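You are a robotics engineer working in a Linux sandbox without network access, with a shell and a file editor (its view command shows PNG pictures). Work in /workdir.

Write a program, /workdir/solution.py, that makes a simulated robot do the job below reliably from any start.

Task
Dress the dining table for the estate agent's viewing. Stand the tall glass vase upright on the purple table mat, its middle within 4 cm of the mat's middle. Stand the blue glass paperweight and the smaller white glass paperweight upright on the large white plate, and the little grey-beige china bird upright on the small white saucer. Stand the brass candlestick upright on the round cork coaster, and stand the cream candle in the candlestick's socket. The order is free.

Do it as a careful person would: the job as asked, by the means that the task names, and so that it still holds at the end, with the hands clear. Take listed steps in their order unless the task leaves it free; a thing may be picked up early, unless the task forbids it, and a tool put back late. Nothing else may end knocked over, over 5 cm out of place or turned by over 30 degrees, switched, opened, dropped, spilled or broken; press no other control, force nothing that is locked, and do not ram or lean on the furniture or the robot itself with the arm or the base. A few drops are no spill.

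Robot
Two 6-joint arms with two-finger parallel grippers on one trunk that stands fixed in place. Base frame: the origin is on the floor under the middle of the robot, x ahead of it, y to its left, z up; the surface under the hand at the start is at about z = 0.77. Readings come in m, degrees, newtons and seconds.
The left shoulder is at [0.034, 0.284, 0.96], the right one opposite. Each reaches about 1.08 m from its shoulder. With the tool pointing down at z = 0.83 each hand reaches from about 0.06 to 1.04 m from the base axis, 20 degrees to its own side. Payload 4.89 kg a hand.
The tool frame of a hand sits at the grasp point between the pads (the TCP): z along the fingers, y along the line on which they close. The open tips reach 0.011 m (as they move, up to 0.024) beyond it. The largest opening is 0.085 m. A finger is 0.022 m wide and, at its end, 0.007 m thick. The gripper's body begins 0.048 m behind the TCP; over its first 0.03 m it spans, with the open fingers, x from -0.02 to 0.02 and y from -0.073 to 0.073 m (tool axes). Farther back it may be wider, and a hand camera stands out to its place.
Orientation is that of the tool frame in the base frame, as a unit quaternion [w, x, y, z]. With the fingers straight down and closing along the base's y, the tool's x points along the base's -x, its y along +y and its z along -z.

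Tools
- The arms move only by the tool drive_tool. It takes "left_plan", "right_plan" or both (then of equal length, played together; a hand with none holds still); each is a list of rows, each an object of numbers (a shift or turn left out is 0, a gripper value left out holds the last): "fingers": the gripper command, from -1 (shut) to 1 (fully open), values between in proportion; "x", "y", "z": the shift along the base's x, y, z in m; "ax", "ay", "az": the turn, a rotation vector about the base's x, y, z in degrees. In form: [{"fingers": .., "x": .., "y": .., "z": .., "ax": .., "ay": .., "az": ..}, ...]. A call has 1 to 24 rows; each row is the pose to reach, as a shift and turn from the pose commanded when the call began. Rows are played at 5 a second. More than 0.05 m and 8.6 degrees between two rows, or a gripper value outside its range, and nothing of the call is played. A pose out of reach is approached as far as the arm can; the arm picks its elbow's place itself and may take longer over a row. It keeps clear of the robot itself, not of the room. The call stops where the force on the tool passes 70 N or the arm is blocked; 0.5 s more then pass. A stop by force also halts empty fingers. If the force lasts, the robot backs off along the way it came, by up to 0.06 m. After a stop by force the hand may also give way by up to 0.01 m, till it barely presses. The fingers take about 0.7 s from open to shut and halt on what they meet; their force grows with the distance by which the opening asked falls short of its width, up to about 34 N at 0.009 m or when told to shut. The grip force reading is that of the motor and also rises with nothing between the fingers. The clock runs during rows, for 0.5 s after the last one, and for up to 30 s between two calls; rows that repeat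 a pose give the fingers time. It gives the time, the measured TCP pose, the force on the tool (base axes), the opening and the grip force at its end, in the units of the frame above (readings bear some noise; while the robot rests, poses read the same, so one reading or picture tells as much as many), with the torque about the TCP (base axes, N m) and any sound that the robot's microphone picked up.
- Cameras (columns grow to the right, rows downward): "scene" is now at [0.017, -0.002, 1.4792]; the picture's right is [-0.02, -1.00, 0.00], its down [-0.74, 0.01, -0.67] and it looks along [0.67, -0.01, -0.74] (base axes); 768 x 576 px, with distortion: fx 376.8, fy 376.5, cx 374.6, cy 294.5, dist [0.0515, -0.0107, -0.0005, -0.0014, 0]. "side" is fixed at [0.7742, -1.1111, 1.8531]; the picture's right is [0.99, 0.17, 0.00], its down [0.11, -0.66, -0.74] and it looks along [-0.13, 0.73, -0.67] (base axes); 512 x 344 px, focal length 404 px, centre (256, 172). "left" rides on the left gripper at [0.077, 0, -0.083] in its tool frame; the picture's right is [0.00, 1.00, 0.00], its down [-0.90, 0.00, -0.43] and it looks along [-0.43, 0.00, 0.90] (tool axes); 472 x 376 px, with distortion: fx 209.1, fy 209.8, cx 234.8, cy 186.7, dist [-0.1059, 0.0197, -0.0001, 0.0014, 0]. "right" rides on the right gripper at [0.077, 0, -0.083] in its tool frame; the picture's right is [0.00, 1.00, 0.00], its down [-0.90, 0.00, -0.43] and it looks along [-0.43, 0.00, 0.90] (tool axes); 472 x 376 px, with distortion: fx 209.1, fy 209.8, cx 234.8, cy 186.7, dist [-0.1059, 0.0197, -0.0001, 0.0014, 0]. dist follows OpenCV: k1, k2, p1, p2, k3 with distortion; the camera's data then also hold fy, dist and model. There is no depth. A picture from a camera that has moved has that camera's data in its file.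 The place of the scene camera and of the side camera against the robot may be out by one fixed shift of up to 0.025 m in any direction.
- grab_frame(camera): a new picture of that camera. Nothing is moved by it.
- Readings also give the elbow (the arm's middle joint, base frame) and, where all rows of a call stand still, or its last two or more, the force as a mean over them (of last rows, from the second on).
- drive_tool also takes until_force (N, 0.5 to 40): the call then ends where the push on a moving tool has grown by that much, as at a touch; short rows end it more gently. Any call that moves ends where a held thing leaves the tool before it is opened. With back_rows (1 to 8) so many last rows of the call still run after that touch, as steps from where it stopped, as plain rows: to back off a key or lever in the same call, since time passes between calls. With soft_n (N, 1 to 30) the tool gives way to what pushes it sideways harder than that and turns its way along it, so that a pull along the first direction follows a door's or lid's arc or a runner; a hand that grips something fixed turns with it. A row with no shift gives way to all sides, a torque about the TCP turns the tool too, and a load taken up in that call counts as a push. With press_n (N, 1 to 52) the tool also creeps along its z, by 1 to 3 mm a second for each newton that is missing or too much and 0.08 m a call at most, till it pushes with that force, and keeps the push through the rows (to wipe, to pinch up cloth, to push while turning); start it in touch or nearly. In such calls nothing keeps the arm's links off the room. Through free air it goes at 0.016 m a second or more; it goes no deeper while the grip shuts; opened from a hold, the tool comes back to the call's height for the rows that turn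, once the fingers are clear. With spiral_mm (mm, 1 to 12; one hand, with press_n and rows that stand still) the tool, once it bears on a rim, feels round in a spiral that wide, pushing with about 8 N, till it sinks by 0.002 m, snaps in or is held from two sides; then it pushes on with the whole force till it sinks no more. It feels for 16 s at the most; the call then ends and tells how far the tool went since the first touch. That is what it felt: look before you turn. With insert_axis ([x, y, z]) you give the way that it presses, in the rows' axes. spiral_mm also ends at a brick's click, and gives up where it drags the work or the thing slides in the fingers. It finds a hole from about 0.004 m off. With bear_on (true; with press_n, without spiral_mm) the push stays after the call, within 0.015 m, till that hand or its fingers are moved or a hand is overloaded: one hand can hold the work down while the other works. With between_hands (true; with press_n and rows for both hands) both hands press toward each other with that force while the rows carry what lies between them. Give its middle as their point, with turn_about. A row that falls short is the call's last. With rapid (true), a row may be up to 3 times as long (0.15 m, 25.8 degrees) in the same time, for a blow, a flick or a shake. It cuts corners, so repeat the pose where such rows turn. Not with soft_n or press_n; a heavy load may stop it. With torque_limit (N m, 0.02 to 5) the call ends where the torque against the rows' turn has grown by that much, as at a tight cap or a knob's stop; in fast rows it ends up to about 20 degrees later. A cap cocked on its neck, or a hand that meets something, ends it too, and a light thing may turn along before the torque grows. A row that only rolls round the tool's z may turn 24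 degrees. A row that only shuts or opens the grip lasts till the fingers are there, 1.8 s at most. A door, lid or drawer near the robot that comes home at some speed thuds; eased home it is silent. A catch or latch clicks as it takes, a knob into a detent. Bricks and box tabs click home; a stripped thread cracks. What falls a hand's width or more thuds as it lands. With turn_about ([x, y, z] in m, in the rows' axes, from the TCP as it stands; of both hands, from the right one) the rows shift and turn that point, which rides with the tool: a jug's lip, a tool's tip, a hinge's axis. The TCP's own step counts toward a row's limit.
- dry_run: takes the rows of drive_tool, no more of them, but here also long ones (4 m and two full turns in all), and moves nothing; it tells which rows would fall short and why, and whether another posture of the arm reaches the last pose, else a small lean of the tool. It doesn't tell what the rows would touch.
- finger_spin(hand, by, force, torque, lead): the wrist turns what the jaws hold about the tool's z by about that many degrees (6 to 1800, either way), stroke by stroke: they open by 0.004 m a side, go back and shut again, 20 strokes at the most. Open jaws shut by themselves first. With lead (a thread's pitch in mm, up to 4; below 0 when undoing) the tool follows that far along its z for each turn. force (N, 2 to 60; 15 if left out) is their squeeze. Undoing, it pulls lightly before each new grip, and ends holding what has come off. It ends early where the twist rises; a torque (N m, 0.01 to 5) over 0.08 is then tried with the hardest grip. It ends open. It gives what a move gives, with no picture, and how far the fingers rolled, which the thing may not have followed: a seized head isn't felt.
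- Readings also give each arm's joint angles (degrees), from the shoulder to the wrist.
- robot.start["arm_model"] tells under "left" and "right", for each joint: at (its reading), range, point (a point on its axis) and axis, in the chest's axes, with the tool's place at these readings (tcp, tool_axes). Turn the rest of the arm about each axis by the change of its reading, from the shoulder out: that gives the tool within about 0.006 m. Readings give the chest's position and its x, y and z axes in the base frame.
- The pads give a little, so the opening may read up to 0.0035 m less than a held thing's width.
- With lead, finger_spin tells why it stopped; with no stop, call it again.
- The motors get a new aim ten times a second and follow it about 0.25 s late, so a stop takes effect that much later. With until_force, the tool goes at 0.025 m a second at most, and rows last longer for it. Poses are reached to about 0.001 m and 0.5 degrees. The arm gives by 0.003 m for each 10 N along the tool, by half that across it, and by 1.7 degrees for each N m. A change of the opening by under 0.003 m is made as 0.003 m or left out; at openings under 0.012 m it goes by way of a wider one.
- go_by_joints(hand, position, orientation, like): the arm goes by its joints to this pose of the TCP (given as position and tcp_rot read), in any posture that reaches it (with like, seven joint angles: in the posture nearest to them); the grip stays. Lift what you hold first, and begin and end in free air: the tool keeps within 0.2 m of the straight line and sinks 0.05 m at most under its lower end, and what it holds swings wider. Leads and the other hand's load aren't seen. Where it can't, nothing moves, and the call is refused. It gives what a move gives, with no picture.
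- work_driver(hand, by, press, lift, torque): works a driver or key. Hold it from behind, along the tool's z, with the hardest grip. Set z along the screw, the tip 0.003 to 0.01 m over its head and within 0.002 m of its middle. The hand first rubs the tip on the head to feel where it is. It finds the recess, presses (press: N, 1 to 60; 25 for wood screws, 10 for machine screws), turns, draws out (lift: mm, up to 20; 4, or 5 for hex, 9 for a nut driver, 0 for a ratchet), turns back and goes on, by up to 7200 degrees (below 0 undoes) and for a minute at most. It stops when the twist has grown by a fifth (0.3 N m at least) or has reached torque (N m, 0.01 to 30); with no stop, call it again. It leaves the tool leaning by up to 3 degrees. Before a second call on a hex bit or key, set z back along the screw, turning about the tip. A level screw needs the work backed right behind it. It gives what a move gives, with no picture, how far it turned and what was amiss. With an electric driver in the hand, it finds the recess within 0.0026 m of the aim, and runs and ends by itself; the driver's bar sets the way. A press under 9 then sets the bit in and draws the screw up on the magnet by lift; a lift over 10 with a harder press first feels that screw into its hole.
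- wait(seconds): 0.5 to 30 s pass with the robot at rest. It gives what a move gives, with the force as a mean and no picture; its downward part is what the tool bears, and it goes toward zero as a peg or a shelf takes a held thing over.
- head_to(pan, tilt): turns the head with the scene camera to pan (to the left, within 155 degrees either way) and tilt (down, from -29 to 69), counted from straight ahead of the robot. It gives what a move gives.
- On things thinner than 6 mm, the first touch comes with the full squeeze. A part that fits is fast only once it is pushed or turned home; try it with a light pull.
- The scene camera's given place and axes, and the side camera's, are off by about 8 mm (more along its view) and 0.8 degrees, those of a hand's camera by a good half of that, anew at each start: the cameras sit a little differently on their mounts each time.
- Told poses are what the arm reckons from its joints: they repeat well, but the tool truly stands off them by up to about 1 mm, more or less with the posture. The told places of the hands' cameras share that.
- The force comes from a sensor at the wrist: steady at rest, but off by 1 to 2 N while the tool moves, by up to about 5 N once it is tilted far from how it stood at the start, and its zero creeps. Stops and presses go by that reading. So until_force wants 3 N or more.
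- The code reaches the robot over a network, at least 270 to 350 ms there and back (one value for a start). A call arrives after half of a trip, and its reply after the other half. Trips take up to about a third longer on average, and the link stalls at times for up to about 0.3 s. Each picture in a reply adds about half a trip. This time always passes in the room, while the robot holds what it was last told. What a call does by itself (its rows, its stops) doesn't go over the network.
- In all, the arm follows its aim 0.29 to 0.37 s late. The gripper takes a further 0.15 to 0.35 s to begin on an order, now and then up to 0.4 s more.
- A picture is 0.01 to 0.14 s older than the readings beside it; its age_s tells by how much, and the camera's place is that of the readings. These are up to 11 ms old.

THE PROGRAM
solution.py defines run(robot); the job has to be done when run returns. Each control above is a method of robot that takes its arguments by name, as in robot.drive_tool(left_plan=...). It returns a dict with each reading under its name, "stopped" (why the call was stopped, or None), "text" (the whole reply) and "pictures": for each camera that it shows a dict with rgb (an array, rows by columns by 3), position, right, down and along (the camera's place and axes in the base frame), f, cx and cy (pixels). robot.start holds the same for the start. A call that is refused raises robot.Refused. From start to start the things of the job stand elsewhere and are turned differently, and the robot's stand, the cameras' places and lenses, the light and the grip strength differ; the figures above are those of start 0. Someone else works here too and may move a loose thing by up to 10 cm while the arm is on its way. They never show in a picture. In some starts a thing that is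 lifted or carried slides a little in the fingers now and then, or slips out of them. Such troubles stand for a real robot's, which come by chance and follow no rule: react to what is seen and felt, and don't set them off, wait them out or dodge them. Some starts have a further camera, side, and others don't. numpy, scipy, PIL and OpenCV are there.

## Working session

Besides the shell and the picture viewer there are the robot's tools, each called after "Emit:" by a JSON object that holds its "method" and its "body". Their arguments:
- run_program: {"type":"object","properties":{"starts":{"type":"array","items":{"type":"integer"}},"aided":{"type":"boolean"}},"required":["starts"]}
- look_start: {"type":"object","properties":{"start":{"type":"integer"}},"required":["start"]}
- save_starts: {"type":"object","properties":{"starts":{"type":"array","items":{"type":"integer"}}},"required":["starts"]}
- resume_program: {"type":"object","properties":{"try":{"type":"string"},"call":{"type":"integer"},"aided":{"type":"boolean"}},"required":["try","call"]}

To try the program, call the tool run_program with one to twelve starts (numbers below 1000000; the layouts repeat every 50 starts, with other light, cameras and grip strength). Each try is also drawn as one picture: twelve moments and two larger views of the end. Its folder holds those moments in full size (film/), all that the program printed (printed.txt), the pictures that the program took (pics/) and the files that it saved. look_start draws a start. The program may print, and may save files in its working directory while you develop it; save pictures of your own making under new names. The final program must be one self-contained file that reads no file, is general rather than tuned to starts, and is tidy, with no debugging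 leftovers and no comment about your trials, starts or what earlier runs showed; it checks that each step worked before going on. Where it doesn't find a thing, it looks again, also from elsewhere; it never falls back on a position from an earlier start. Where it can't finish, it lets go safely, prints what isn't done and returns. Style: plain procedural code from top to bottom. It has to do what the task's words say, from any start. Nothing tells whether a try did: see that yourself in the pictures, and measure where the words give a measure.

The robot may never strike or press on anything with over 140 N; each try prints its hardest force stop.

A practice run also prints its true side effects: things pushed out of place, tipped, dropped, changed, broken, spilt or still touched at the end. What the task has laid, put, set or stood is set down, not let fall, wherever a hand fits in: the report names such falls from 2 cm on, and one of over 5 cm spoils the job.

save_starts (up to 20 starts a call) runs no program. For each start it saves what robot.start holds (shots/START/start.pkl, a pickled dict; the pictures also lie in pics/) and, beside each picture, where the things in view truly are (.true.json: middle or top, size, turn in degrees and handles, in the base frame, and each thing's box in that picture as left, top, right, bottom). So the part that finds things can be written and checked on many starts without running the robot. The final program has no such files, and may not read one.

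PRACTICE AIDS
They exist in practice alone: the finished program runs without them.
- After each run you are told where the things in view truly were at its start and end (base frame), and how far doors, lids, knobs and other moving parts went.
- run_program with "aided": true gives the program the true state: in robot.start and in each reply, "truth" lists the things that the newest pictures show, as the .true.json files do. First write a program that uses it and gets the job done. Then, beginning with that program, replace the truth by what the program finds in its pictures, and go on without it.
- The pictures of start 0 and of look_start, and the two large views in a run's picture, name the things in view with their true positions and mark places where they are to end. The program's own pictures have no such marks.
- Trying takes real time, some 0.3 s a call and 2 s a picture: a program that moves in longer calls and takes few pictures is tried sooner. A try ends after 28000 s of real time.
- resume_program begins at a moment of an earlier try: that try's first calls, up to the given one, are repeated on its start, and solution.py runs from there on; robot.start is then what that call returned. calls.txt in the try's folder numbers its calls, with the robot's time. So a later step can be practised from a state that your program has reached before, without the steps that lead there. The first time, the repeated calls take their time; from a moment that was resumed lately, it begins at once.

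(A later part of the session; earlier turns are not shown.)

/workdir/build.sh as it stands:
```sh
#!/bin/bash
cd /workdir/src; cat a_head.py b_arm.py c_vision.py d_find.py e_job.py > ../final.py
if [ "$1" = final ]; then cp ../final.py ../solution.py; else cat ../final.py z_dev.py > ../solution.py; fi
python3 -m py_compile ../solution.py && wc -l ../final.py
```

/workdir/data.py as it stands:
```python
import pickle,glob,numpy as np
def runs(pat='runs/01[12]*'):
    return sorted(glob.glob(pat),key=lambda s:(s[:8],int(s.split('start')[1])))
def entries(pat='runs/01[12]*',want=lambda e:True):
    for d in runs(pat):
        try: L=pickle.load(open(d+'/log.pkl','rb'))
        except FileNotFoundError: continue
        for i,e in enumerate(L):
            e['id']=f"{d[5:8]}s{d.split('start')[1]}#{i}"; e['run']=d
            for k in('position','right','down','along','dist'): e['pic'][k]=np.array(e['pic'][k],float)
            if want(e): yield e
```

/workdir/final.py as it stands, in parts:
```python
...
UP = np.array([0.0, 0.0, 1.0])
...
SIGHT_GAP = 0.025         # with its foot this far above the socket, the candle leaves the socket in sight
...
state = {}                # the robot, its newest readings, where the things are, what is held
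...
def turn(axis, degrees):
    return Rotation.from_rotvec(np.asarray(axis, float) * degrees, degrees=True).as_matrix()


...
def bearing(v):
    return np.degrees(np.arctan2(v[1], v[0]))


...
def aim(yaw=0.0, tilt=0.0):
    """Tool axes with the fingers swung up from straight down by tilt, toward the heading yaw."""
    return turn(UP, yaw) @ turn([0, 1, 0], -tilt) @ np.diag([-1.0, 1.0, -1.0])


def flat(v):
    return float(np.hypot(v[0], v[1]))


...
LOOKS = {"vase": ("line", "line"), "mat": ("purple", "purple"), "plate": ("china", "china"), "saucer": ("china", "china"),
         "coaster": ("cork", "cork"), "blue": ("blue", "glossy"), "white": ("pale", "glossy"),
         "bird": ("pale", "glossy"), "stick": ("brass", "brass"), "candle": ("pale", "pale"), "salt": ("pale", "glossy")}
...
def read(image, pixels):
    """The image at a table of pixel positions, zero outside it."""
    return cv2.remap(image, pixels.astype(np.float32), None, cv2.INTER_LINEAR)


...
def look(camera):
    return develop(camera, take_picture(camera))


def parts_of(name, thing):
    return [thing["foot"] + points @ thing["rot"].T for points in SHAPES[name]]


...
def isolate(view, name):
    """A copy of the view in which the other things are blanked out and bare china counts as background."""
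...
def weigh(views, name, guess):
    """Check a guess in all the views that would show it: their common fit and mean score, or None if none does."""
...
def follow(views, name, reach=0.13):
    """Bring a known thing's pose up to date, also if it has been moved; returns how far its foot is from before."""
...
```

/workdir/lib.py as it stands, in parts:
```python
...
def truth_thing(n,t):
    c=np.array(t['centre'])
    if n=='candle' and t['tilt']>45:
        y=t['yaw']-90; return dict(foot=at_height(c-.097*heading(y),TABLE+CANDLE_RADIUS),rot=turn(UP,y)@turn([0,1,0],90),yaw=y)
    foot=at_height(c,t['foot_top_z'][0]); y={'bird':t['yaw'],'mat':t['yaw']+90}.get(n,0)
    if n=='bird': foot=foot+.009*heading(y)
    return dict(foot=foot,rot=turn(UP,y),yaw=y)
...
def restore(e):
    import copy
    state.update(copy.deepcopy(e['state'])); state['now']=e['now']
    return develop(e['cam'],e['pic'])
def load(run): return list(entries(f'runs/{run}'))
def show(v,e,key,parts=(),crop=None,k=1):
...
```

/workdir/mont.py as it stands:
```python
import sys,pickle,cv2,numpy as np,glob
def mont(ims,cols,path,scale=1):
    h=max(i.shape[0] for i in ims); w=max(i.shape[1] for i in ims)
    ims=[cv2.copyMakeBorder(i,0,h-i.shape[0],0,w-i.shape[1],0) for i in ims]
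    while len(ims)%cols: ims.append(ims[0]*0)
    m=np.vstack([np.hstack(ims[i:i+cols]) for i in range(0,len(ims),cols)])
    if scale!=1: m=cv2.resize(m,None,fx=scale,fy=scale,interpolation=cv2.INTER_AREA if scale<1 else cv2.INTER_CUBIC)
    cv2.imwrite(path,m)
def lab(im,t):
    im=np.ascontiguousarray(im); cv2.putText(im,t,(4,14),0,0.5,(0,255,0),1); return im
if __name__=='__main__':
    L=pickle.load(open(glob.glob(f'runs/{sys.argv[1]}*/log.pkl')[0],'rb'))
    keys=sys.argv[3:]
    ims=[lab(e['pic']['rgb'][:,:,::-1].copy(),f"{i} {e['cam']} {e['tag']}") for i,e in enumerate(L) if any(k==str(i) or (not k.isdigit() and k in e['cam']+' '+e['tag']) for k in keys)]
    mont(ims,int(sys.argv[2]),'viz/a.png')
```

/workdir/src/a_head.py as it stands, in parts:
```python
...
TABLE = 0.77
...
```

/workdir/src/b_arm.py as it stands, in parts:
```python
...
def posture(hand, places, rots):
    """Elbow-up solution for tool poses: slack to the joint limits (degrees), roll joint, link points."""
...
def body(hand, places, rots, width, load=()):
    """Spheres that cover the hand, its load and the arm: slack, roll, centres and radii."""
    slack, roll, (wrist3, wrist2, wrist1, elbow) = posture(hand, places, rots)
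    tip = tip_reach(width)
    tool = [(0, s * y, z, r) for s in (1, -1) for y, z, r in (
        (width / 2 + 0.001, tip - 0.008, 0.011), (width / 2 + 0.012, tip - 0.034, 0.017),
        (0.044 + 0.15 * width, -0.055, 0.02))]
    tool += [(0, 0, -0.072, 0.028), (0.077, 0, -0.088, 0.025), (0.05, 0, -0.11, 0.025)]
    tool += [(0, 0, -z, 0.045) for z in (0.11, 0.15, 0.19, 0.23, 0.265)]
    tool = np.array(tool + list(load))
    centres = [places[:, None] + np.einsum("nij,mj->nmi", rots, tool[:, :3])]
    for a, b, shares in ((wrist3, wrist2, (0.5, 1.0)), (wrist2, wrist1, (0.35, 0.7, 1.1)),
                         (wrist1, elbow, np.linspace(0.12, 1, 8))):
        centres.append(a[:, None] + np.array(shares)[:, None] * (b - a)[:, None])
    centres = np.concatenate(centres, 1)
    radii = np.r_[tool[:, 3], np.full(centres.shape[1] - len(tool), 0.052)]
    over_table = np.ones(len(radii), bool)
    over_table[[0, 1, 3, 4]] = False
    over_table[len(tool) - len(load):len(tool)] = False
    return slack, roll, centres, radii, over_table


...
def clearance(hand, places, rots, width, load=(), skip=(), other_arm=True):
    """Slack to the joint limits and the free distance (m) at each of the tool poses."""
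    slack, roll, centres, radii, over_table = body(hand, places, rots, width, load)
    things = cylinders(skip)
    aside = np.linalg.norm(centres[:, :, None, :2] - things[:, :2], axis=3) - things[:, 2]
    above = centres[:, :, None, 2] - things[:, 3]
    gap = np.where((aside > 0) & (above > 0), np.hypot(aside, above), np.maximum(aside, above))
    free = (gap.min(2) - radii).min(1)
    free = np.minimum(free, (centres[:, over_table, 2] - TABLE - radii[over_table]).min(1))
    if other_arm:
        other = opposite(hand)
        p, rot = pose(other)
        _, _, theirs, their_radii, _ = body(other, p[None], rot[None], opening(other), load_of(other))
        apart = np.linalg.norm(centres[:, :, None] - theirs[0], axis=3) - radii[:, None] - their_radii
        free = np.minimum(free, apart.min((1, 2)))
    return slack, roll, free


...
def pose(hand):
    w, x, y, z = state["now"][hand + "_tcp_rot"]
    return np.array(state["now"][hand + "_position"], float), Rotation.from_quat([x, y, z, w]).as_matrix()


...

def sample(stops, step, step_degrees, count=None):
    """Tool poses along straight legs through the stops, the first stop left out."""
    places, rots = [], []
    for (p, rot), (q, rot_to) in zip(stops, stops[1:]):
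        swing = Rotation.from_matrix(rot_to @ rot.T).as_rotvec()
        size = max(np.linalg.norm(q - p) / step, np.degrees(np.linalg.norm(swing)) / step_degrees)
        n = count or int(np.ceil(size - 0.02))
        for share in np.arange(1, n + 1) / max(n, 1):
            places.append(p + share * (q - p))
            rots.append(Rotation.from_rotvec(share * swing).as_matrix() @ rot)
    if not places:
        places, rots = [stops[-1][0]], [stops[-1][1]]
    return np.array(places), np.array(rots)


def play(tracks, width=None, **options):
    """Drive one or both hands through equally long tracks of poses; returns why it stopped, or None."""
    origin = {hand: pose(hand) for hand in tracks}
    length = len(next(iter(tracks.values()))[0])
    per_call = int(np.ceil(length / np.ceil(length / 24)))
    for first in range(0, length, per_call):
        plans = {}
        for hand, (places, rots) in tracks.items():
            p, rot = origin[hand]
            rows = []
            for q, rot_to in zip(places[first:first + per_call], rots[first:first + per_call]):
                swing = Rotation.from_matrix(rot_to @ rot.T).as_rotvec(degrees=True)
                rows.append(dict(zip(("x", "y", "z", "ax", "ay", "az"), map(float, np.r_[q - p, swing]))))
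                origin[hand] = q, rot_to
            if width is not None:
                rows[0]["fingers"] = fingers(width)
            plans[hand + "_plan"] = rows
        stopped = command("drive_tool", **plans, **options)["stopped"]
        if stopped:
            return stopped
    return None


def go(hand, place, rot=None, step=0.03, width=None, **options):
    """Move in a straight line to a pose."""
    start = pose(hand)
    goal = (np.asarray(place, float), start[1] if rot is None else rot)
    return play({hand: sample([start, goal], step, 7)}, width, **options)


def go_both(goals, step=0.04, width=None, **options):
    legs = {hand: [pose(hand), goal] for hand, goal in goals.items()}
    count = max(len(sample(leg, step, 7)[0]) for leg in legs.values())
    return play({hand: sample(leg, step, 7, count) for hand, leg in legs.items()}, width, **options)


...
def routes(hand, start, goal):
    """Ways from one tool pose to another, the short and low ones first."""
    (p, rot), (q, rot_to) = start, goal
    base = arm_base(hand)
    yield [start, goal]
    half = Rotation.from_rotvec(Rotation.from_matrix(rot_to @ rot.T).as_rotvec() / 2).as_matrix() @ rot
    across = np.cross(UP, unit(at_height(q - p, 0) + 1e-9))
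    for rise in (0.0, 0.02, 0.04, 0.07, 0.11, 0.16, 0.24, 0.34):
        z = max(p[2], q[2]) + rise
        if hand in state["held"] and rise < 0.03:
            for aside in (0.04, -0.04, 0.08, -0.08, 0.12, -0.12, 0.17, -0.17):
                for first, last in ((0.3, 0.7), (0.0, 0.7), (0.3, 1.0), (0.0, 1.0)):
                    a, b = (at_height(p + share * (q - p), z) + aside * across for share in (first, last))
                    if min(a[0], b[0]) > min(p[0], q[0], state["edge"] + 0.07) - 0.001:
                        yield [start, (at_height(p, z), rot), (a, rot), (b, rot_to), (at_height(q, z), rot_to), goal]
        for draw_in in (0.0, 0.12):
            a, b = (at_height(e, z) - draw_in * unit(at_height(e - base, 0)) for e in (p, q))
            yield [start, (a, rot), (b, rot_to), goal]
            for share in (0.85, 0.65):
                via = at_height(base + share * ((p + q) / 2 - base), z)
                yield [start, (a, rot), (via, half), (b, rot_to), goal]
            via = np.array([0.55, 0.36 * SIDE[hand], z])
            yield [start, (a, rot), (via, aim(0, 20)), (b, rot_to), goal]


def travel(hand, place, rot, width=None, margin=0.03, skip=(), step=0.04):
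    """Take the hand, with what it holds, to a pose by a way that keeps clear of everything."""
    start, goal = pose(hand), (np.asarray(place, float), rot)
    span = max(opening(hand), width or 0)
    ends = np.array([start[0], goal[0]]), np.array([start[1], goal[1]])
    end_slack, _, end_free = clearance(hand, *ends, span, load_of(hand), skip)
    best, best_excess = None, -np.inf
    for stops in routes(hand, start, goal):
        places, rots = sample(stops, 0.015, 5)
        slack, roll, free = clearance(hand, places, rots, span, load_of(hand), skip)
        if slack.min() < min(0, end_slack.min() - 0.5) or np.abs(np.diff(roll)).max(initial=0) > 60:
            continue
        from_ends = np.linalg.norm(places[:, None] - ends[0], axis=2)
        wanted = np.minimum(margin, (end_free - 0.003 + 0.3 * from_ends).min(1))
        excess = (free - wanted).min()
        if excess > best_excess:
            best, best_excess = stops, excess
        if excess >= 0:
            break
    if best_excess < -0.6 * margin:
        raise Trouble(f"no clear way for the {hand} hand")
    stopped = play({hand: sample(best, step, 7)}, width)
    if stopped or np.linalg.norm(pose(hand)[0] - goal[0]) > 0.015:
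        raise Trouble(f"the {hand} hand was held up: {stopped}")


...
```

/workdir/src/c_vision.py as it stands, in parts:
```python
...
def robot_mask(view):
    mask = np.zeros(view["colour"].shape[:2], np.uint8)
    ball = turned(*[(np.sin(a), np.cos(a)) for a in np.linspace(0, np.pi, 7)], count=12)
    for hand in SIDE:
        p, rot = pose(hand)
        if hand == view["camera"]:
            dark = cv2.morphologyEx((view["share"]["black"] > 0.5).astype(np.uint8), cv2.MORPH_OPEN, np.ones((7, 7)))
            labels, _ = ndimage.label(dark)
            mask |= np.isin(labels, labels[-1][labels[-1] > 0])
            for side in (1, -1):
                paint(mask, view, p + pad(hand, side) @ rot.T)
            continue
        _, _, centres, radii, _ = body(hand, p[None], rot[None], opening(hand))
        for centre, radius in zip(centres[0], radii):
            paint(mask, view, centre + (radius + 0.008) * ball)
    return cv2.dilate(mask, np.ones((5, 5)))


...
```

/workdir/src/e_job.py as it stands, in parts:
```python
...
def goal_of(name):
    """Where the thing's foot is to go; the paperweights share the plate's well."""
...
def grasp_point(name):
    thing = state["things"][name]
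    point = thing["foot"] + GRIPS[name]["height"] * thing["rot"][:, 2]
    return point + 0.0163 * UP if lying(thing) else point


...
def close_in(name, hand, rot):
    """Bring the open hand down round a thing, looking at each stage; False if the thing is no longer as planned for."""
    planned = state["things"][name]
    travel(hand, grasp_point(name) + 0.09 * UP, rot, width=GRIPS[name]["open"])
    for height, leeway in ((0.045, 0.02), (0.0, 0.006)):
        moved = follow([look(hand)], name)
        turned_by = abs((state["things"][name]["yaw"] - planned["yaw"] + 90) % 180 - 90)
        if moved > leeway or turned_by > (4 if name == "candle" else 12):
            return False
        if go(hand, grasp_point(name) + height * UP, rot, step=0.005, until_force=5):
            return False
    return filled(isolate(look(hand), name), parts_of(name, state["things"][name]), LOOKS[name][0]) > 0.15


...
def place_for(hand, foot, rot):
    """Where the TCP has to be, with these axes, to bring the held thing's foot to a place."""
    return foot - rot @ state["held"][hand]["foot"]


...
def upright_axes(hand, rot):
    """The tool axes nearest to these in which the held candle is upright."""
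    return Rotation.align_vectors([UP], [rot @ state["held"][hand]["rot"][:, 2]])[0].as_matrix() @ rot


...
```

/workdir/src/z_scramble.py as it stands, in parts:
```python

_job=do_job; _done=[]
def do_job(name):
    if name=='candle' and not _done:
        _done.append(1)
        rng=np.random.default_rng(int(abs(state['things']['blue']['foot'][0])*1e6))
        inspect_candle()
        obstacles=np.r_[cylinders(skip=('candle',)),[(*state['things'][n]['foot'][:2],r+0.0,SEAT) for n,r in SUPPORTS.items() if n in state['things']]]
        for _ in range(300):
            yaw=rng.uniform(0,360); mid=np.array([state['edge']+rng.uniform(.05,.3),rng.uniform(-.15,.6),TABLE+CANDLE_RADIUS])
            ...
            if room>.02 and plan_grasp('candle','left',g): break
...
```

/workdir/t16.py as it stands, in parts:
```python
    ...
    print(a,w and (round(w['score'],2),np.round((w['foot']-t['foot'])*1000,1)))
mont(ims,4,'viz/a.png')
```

```bash
cd /workdir && sed -i "s/^print(\[(j.*$/print(m['at'],m['range'])/" t19.py && python3 t19.py | cut -c1-190 | grep -v "line_up\|glance" | head -50
```

```text
[10.81, 1.01, 0.0, 87.54, 88.56, 90.01, 10.77] [[-170.0, 170.0], [-95.0, 112.0], [0.0, 0.0], [2.0, 164.0], [-66.0, 273.0], [-170.0, 170.0], [-175.0, 175.0]]
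017_start24 50 candle/inspect_candle [0.58 0.31 0.94] yaw 0 slack 51.0 roll -3.0 [-2.8, 16.6, 0.0, 98.6, 100.4, 90.3, -3.0]
017_start24 51 candle/close_in:candle [0.53 0.31 0.89] yaw -168 slack 1.0 roll -171.0 [1.7, 17.4, 0.0, 147.3, 209.2, 99.1, -170.5]
017_start24 57 candle [0.47 0.23 1.03] yaw -23 slack 5.0 roll -15.0 [1.3, -18.4, 0.0, 145.0, 170.9, 78.2, -15.0]
017_start25 67 candle/inspect_candle [0.63 0.36 0.94] yaw 0 slack 60.0 roll -7.0 [-7.2, 22.7, 0.0, 90.1, 97.7, 91.7, -6.8]
017_start25 68 candle/close_in:candle [0.58 0.36 0.89] yaw 176 slack 6.0 roll 166.0 [-15.2, 18.4, 0.0, 144.5, 206.3, 76.0, 166.0]
017_start25 75 candle [0.55 0.31 1.03] yaw -40 slack 15.0 roll -52.0 [-21.0, -10.5, 0.0, 134.8, 150.8, 51.7, -51.8]
018_start34 57 _candle [0.62 0.31 0.94] yaw -1 slack 60.0 roll -3.0 [-2.5, 22.6, 0.0, 90.2, 97.5, 90.5, -3.1]
018_start34 58 n:candle [0.57 0.31 0.89] yaw 9 slack 28.0 roll 6.0 [-2.3, 11.4, 0.0, 121.8, 143.1, 91.2, 6.4]
018_start34 64 candle/inspect_candle [0.68 0.44 0.94] yaw 12 slack 64.0 roll -3.0 [-14.4, 28.1, 0.0, 82.0, 95.1, 90.6, -2.6]
018_start34 65 candle/close_in:candle [0.63 0.43 0.89] yaw -174 slack 1.0 roll 171.0 [-19.2, 22.3, 0.0, 136.7, 203.4, 80.5, 170.5]
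018_start34 69 candle/inspect_candle [0.68 0.44 0.94] yaw 6 slack 63.0 roll -7.0 [-13.4, 28.1, 0.0, 82.0, 95.1, 91.9, -7.5]
018_start34 70 candle/close_in:candle [0.63 0.44 0.89] yaw -174 slack 2.0 roll 170.0 [-19.6, 21.9, 0.0, 136.7, 202.5, 80.1, 170.0]
018_start36 50 _candle [0.69 0.26 0.94] yaw -1 slack 63.0 roll 1.0 [1.9, 31.7, 0.0, 76.2, 92.9, 89.4, 1.2]
018_start36 51 n:candle [0.63 0.26 0.89] yaw 0 slack 46.0 roll 2.0 [2.5, 21.1, 0.0, 104.4, 125.5, 89.9, 2.4]
018_start36 57 candle/inspect_candle [0.83 0.11 0.94] yaw 22 slack -0.0 roll 31.0 [10.2, 64.8, 0.0, 17.2, 69.0, 82.2, 31.3]
018_start36 58 candle/turn_candle_round/close_in:candle [0.78 0.09 0.89] yaw -158 slack 29.0 roll -143.0 [15.1, 46.4, 0.0, 61.9, 108.3, 90.5, -142.7]
018_start36 61 candle/inspect_candle [0.78 0.58 0.94] yaw 0 slack 31.0 roll -21.0 [-21.2, 45.5, 0.0, 53.3, 84.7, 95.4, -20.6]
018_start36 62 candle/close_in:candle [0.73 0.58 0.89] yaw -180 slack 16.0 roll 156.0 [-32.8, 31.0, 0.0, 116.4, 187.3, 67.3, 155.6]
018_start36 66 candle/inspect_candle [0.78 0.58 0.94] yaw 0 slack 31.0 roll -21.0 [-21.5, 45.7, 0.0, 52.8, 84.1, 95.2, -20.6]
018_start36 71 candle/close_in:candle [0.73 0.59 0.89] yaw -179 slack 16.0 roll 156.0 [-33.2, 31.1, 0.0, 116.4, 187.9, 67.6, 155.9]
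018_start40 50 _candle [0.58 0.31 0.94] yaw -1 slack 53.0 roll -3.0 [-2.4, 17.9, 0.0, 97.0, 99.7, 90.7, -3.0]
018_start40 51 n:candle [0.53 0.31 0.89] yaw 169 slack 6.0 roll 166.0 [-3.0, 8.0, 0.0, 121.9, 129.8, 89.9, 166.2]
018_start40 57 candle/inspect_candle [0.7  0.11 0.94] yaw -26 slack 39.0 roll -10.0 [16.1, 42.2, 0.0, 59.0, 86.6, 93.0, -9.7]
018_start40 58 candle/turn_candle_round/close_in:candle [0.66 0.13 0.89] yaw -26 slack 60.0 roll -11.0 [14.2, 30.0, 0.0, 90.4, 120.3, 89.7, -11.5]
```

```bash
cd /workdir && grep -c "replan candle" runs/01[3478]*/printed.txt | grep -v ":0"; for f in runs/01[478]*/trace.txt; do grep -B2 "close_in candle left False" $f | grep "follow\|candle\[" | sed "s|^|${f:5:11} |" | cut -c1-150; done
```

```text
runs/013_start7/printed.txt:3
runs/013_start9/printed.txt:1
runs/018_start34/printed.txt:1
runs/018_start35/printed.txt:1
runs/018_start39/printed.txt:1
018_start34    = follow candle 0.0079 <[0.7189, 0.4423, 0.7805] y-175 s0.84 ax[-0.9955, -0.0949, 0.0]>
018_start35    = follow candle 0.0109 <[0.6583, 0.2844, 0.7805] y293 s0.88 ax[0.3912, -0.9203, 0.0]>
018_start35    = follow candle 0.0155 <[0.658, 0.2847, 0.7805] y293 s0.87 ax[0.3914, -0.9202, 0.0]>
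018_start39    = follow candle 0.0062 <[0.6601, 0.3102, 0.7805] y180 s0.55 ax[-1.0, -0.0042, 0.0]>
```

```bash
cd /workdir && for s in 34 35 39; do grep -B3 "close_in candle left False" runs/018_start$s/trace.txt | grep "pic" | tr '\n' ' '; echo; done; grep -A16 ">> do_job:candle/inspect" runs/018_start35/trace.txt | grep "follow\|pic\|candle\[" | sed -n '8,40p' | cut -c1-150
```

```text
   pic 71 left 
   pic 59 left    pic 62 left 
   pic 52 left 
   = follow candle 0.0009 <[0.6589, 0.2838, 0.7805] y293 s0.97 ax[0.388, -0.9216, 0.0]>
   pic 61 left
   = follow candle 0.0165 <[0.6521, 0.299, 0.7805] y293 s0.82 ax[0.3883, -0.9215, 0.0]>
   pic 62 left
   = follow candle 0.0155 <[0.658, 0.2847, 0.7805] y293 s0.87 ax[0.3914, -0.9202, 0.0]>
   pic 63 left
   = follow candle 0.0011 <[0.6587, 0.2838, 0.7805] y293 s0.97 ax[0.3883, -0.9215, 0.0]>
   pic 64 left
   = follow candle 0.0006 <[0.658, 0.2838, 0.7805] y293 s0.86 ax[0.3913, -0.9203, 0.0]>
   pic 65 left
   = follow candle 0.0013 <[0.659, 0.283, 0.7805] y293 s0.88 ax[0.3913, -0.9203, 0.0]>
   pic 66 left
318.9 l4 [0.6952, 0.197, 0.8263] F[-2.7, 1.9, -0.5] w0.0209  candle[0.695, 0.197, 0.81] y23 t90 f0.798
```

```bash
cd /workdir && cat > t20.py <<'E'
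from lib import *
import sys
ims=[]
for a in sys.argv[1:]:
    r,i,n=a.split(':'); e=load(r.replace('s','_start'))[int(i)]
    v=isolate(restore(e),n); t=truth_thing(n,e['truth'][n]) if n in e['truth'] else state['things'][n]
    w=weigh([v],n,state['things'][n])
    ims+=[cv2.resize(x,None,fx=.75,fy=.75,interpolation=cv2.INTER_AREA) for x in show(v,e,LOOKS[n][1],[parts_of(n,t)]+([parts_of(n,w)] if w else []))]
    print(a,w and (round(w['score'],2),np.round((w['foot']-t['foot'])*1000,1)))
mont(ims,4,'viz/a.png')
E
python3 t20.py 018s35:61:candle 018s34:70:candle 018s39:52:candle 018s39:51:candle
```

```text
018s35:61:candle (0.82, array([-6. , 12.7,  0. ]))
018s34:70:candle (0.84, array([-10.5,   0.4,   0. ]))
018s39:52:candle (0.55, array([-9.9,  0.2,  0. ]))
018s39:51:candle (0.61, array([-3.8,  1.2, -0. ]))
```

View /workdir/viz/a.png

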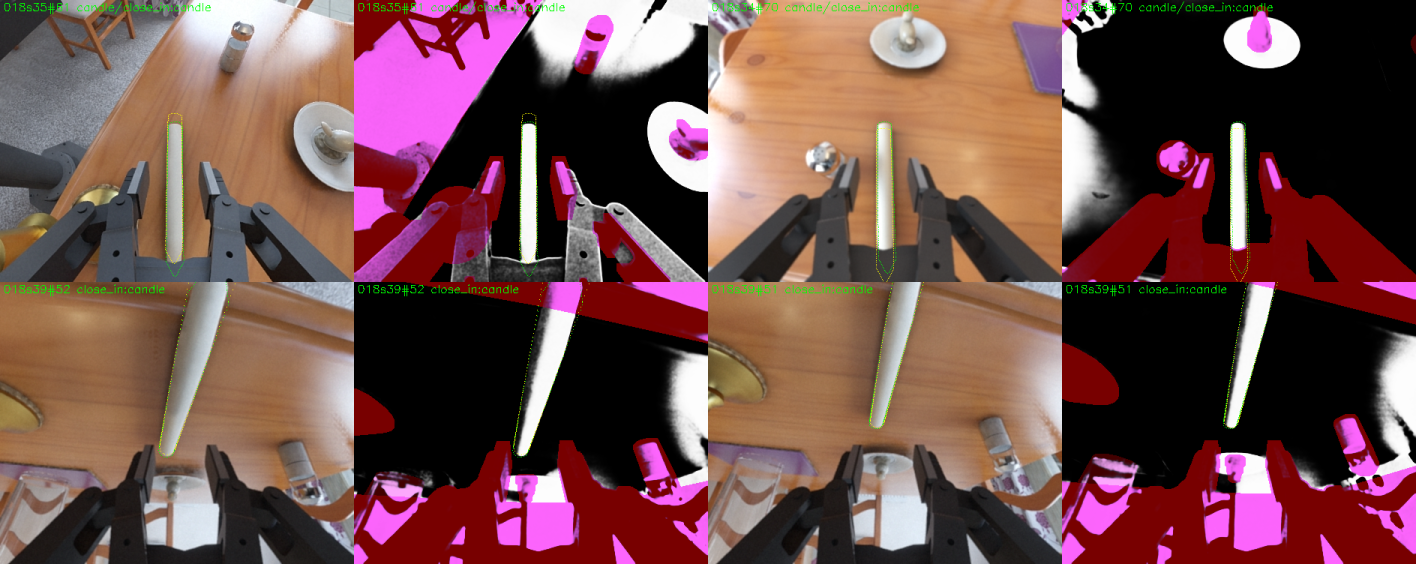

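```bash
cd /workdir && python3 - <<'E'
p='src/b_arm.py'; s=open(p).read()
def rep(a,b):
    global s
    assert s.count(a)==1,(a,s.count(a)); s=s.replace(a,b)
i=s.index('def sample('); j=s.index('def play(')
s=s[:i]+'''def turning(hand, start, goal, shares):
    """Tool axes at these shares of the way between two poses, and the whole angle; the wrist rolls the way it can."""
    (p, rot), (q, rot_to) = start, goal
    swing = Rotation.align_vectors([rot_to[:, 2]], [rot[:, 2]])[0]
    twist = bearing((swing.as_matrix() @ rot).T @ rot_to[:, 0])
    roll, roll_to = posture(hand, np.array([p, q]), np.array([rot, rot_to]))[1]
    if abs(twist) > 45:
        twist += 360 * round((roll - roll_to - twist) / 360)
    swing = swing.as_rotvec(degrees=True)
    return [turn(swing, share) @ rot @ turn(UP, share * twist) for share in shares], np.hypot(np.linalg.norm(swing), twist)


def sample(hand, stops, step, step_degrees, count=None):
    """Tool poses along straight legs through the stops, the first stop left out."""
    places, rots = [], []
    for start, goal in zip(stops, stops[1:]):
        size = max(np.linalg.norm(goal[0] - start[0]) / step, turning(hand, start, goal, ())[1] / step_degrees)
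        shares = np.linspace(0, 1, 1 + (count or int(np.ceil(size - 0.02))))[1:]
        places += [start[0] + share * (goal[0] - start[0]) for share in shares]
        rots += turning(hand, start, goal, shares)[0]
    if not places:
        places, rots = [stops[-1][0]], [stops[-1][1]]
    return np.array(places), np.array(rots)


'''+s[j:]
rep("sample([start, goal], step, 7)","sample(hand, [start, goal], step, 7)")
rep("len(sample(leg, step, 7)[0]) for leg in legs.values())","len(sample(hand, leg, step, 7)[0]) for hand, leg in legs.items())")
rep("sample(leg, step, 7, count)","sample(hand, leg, step, 7, count)")
rep("sample(stops, 0.015, 5)","sample(hand, stops, 0.015, 5)")
rep("sample(best, step, 7)","sample(hand, best, step, 7)")
rep("    half = Rotation.from_rotvec(Rotation.from_matrix(rot_to @ rot.T).as_rotvec() / 2).as_matrix() @ rot\n","    (half,), _ = turning(hand, start, goal, [0.5])\n")
open(p,'w').write(s)
p='src/e_job.py'; s=open(p).read()
rep('''        moved = follow([look(hand)], name)
        turned_by = abs((state["things"][name]["yaw"] - planned["yaw"] + 90) % 180 - 90)
        if moved > leeway or turned_by > (4 if name == "candle" else 12):
''','''        before = grasp_point(name)
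        follow([look(hand)], name)
        moved = grasp_point(name) - before
        turned_by = abs((state["things"][name]["yaw"] - planned["yaw"] + 90) % 180 - 90)
        if flat(moved) > 0.02 or abs(moved @ rot[:, 1]) > leeway or turned_by > (4 if name == "candle" else 12):
''')
open(p,'w').write(s)
E
grep -n "angle_between" src/[a-e]_*.py
cat > t21.py <<'E'
from lib import *
import glob
def play(tracks,width=None,**o):
    for h,(P,R) in tracks.items():
        p,r=pose(h); RR=np.concatenate([r[None],R]); PP=np.concatenate([p[None],P])
        d=[angle_between(a,b) for a,b in zip(RR,RR[1:])]
        s,ro,_=posture(h,PP,RR)
        print('   play',h,len(P),'maxrow',round(max(d),1),'slack',s.min().round(),'roll',ro[[0,-1]].round(),'zmax',P[:,2].max().round(2))
        q=Rotation.from_matrix(R[-1]).as_quat(); state['now']={**state['now'],h+'_position':P[-1],h+'_tcp_rot':[q[3],*q[:3]]}
def angle_between(a,b): return np.degrees(Rotation.from_matrix(b@a.T).magnitude())
import lib; lib.play=play
for d in sorted(glob.glob('runs/01[78]*')):
    L=load(d[5:])
    for e in [e for e in L if e['tag']=='do_job:candle/glance'][-1:]:
        restore(e); t=time.time()
        rot=upright_axes('left',aim(-35,45)); print(d)
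        try: travel('left',place_for('left',goal_of('candle')+SIGHT_GAP*UP,rot),rot,margin=.012,step=.02)
        except Trouble as x: print('  ',x)
E
python3 t21.py | paste - - | cut -c1-150
```

```text
src/a_head.py:64:def angle_between(rot_a, rot_b):
runs/017_start14	   play left 39 maxrow 6.8 slack 2.0 roll [-170.  -32.] zmax 1.03
runs/017_start23	   play left 46 maxrow 6.9 slack 1.0 roll [171. -22.] zmax 1.03
runs/017_start24	   play left 39 maxrow 6.8 slack 2.0 roll [-170.  -30.] zmax 1.03
runs/017_start25	   play left 46 maxrow 7.0 slack 3.0 roll [166. -37.] zmax 1.03
runs/017_start26	   play left 41 maxrow 6.8 slack 1.0 roll [-171.  -12.] zmax 1.03
runs/017_start27	   play left 46 maxrow 6.8 slack 4.0 roll [166. -33.] zmax 1.03
runs/017_start28	   play left 46 maxrow 6.9 slack 1.0 roll [170. -18.] zmax 1.03
runs/017_start29	   play left 46 maxrow 6.9 slack 1.0 roll [170. -18.] zmax 1.03
runs/017_start30	   play left 45 maxrow 6.9 slack 1.0 roll [171. -26.] zmax 1.03
runs/017_start31	   play left 48 maxrow 6.8 slack 3.0 roll [168. -13.] zmax 1.03
runs/017_start32	   play left 46 maxrow 6.9 slack 0.0 roll [170. -22.] zmax 1.03
runs/017_start33	   play left 47 maxrow 7.0 slack 1.0 roll [170. -14.] zmax 1.03
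runs/018_start34	   play left 42 maxrow 6.8 slack 1.0 roll [171. -15.] zmax 1.03
runs/018_start35	   play left 31 maxrow 6.9 slack 7.0 roll [-38. -20.] zmax 1.03
runs/018_start36	   play left 55 maxrow 6.9 slack 4.0 roll [156. -22.] zmax 1.03
runs/018_start37	   play left 32 maxrow 6.7 slack 6.0 roll [ -8. -24.] zmax 1.03
runs/018_start38	   play left 43 maxrow 6.8 slack 14.0 roll [115. -36.] zmax 1.03
runs/018_start39	   play left 20 maxrow 6.8 slack 15.0 roll [-157.  -19.] zmax 1.03
runs/018_start41	   play left 50 maxrow 6.8 slack 22.0 roll [114. -34.] zmax 1.03
runs/018_start42	   play left 40 maxrow 7.0 slack 20.0 roll [ 84. -30.] zmax 1.03
runs/018_start43	   play left 39 maxrow 7.0 slack 21.0 roll [-105.  -13.] zmax 1.03
```

```bash
cd /workdir && python3 - <<'E'
def rep(a,b):
    global s
    assert s.count(a)==1,(a,s.count(a)); s=s.replace(a,b)
p='src/a_head.py'; s=open(p).read()
rep('''def angle_between(rot_a, rot_b):
    return np.degrees(Rotation.from_matrix(rot_b @ rot_a.T).magnitude())


''','')
open(p,'w').write(s)
p='src/b_arm.py'; s=open(p).read()
rep('''    over_table = np.ones(len(radii), bool)
    over_table[[0, 1, 3, 4]] = False
    over_table[len(tool) - len(load):len(tool)] = False
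    return slack, roll, centres, radii, over_table
''','''    return slack, roll, centres, radii
''')
rep('''    """Spheres that cover the hand, its load and the arm: slack, roll, centres and radii."""''','''    """Spheres that cover the hand (the fingers' four first), its load and the arm: slack, roll, centres and radii."""''')
rep('''    tool = [(0, s * y, z, r) for s in (1, -1) for y, z, r in (
        (width / 2 + 0.001, tip - 0.008, 0.011), (width / 2 + 0.012, tip - 0.034, 0.017),
        (0.044 + 0.15 * width, -0.055, 0.02))]
''','''    finger = ((width / 2 + 0.001, tip - 0.008, 0.011), (width / 2 + 0.012, tip - 0.034, 0.017),
              (0.044 + 0.15 * width, -0.055, 0.02))
    tool = [(0, side * y, z, r) for y, z, r in finger for side in (1, -1)]
''')
rep("slack, roll, centres, radii, over_table = body(","slack, roll, centres, radii = body(")
rep("(centres[:, over_table, 2] - TABLE - radii[over_table]).min(1)","(centres[:, 4:, 2] - TABLE - radii[4:]).min(1)")
rep("_, _, theirs, their_radii, _ = body(","_, _, theirs, their_radii = body(")
open(p,'w').write(s)
p='src/c_vision.py'; s=open(p).read()
rep("_, _, centres, radii, _ = body(","_, _, centres, radii = body(")
open(p,'w').write(s)
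E
python3 t21.py | paste - - | cut -c1-150 | grep -c play; ./build.sh && cat src/z_scramble.py >> solution.py
```

```text
21
1391 ../final.py
```

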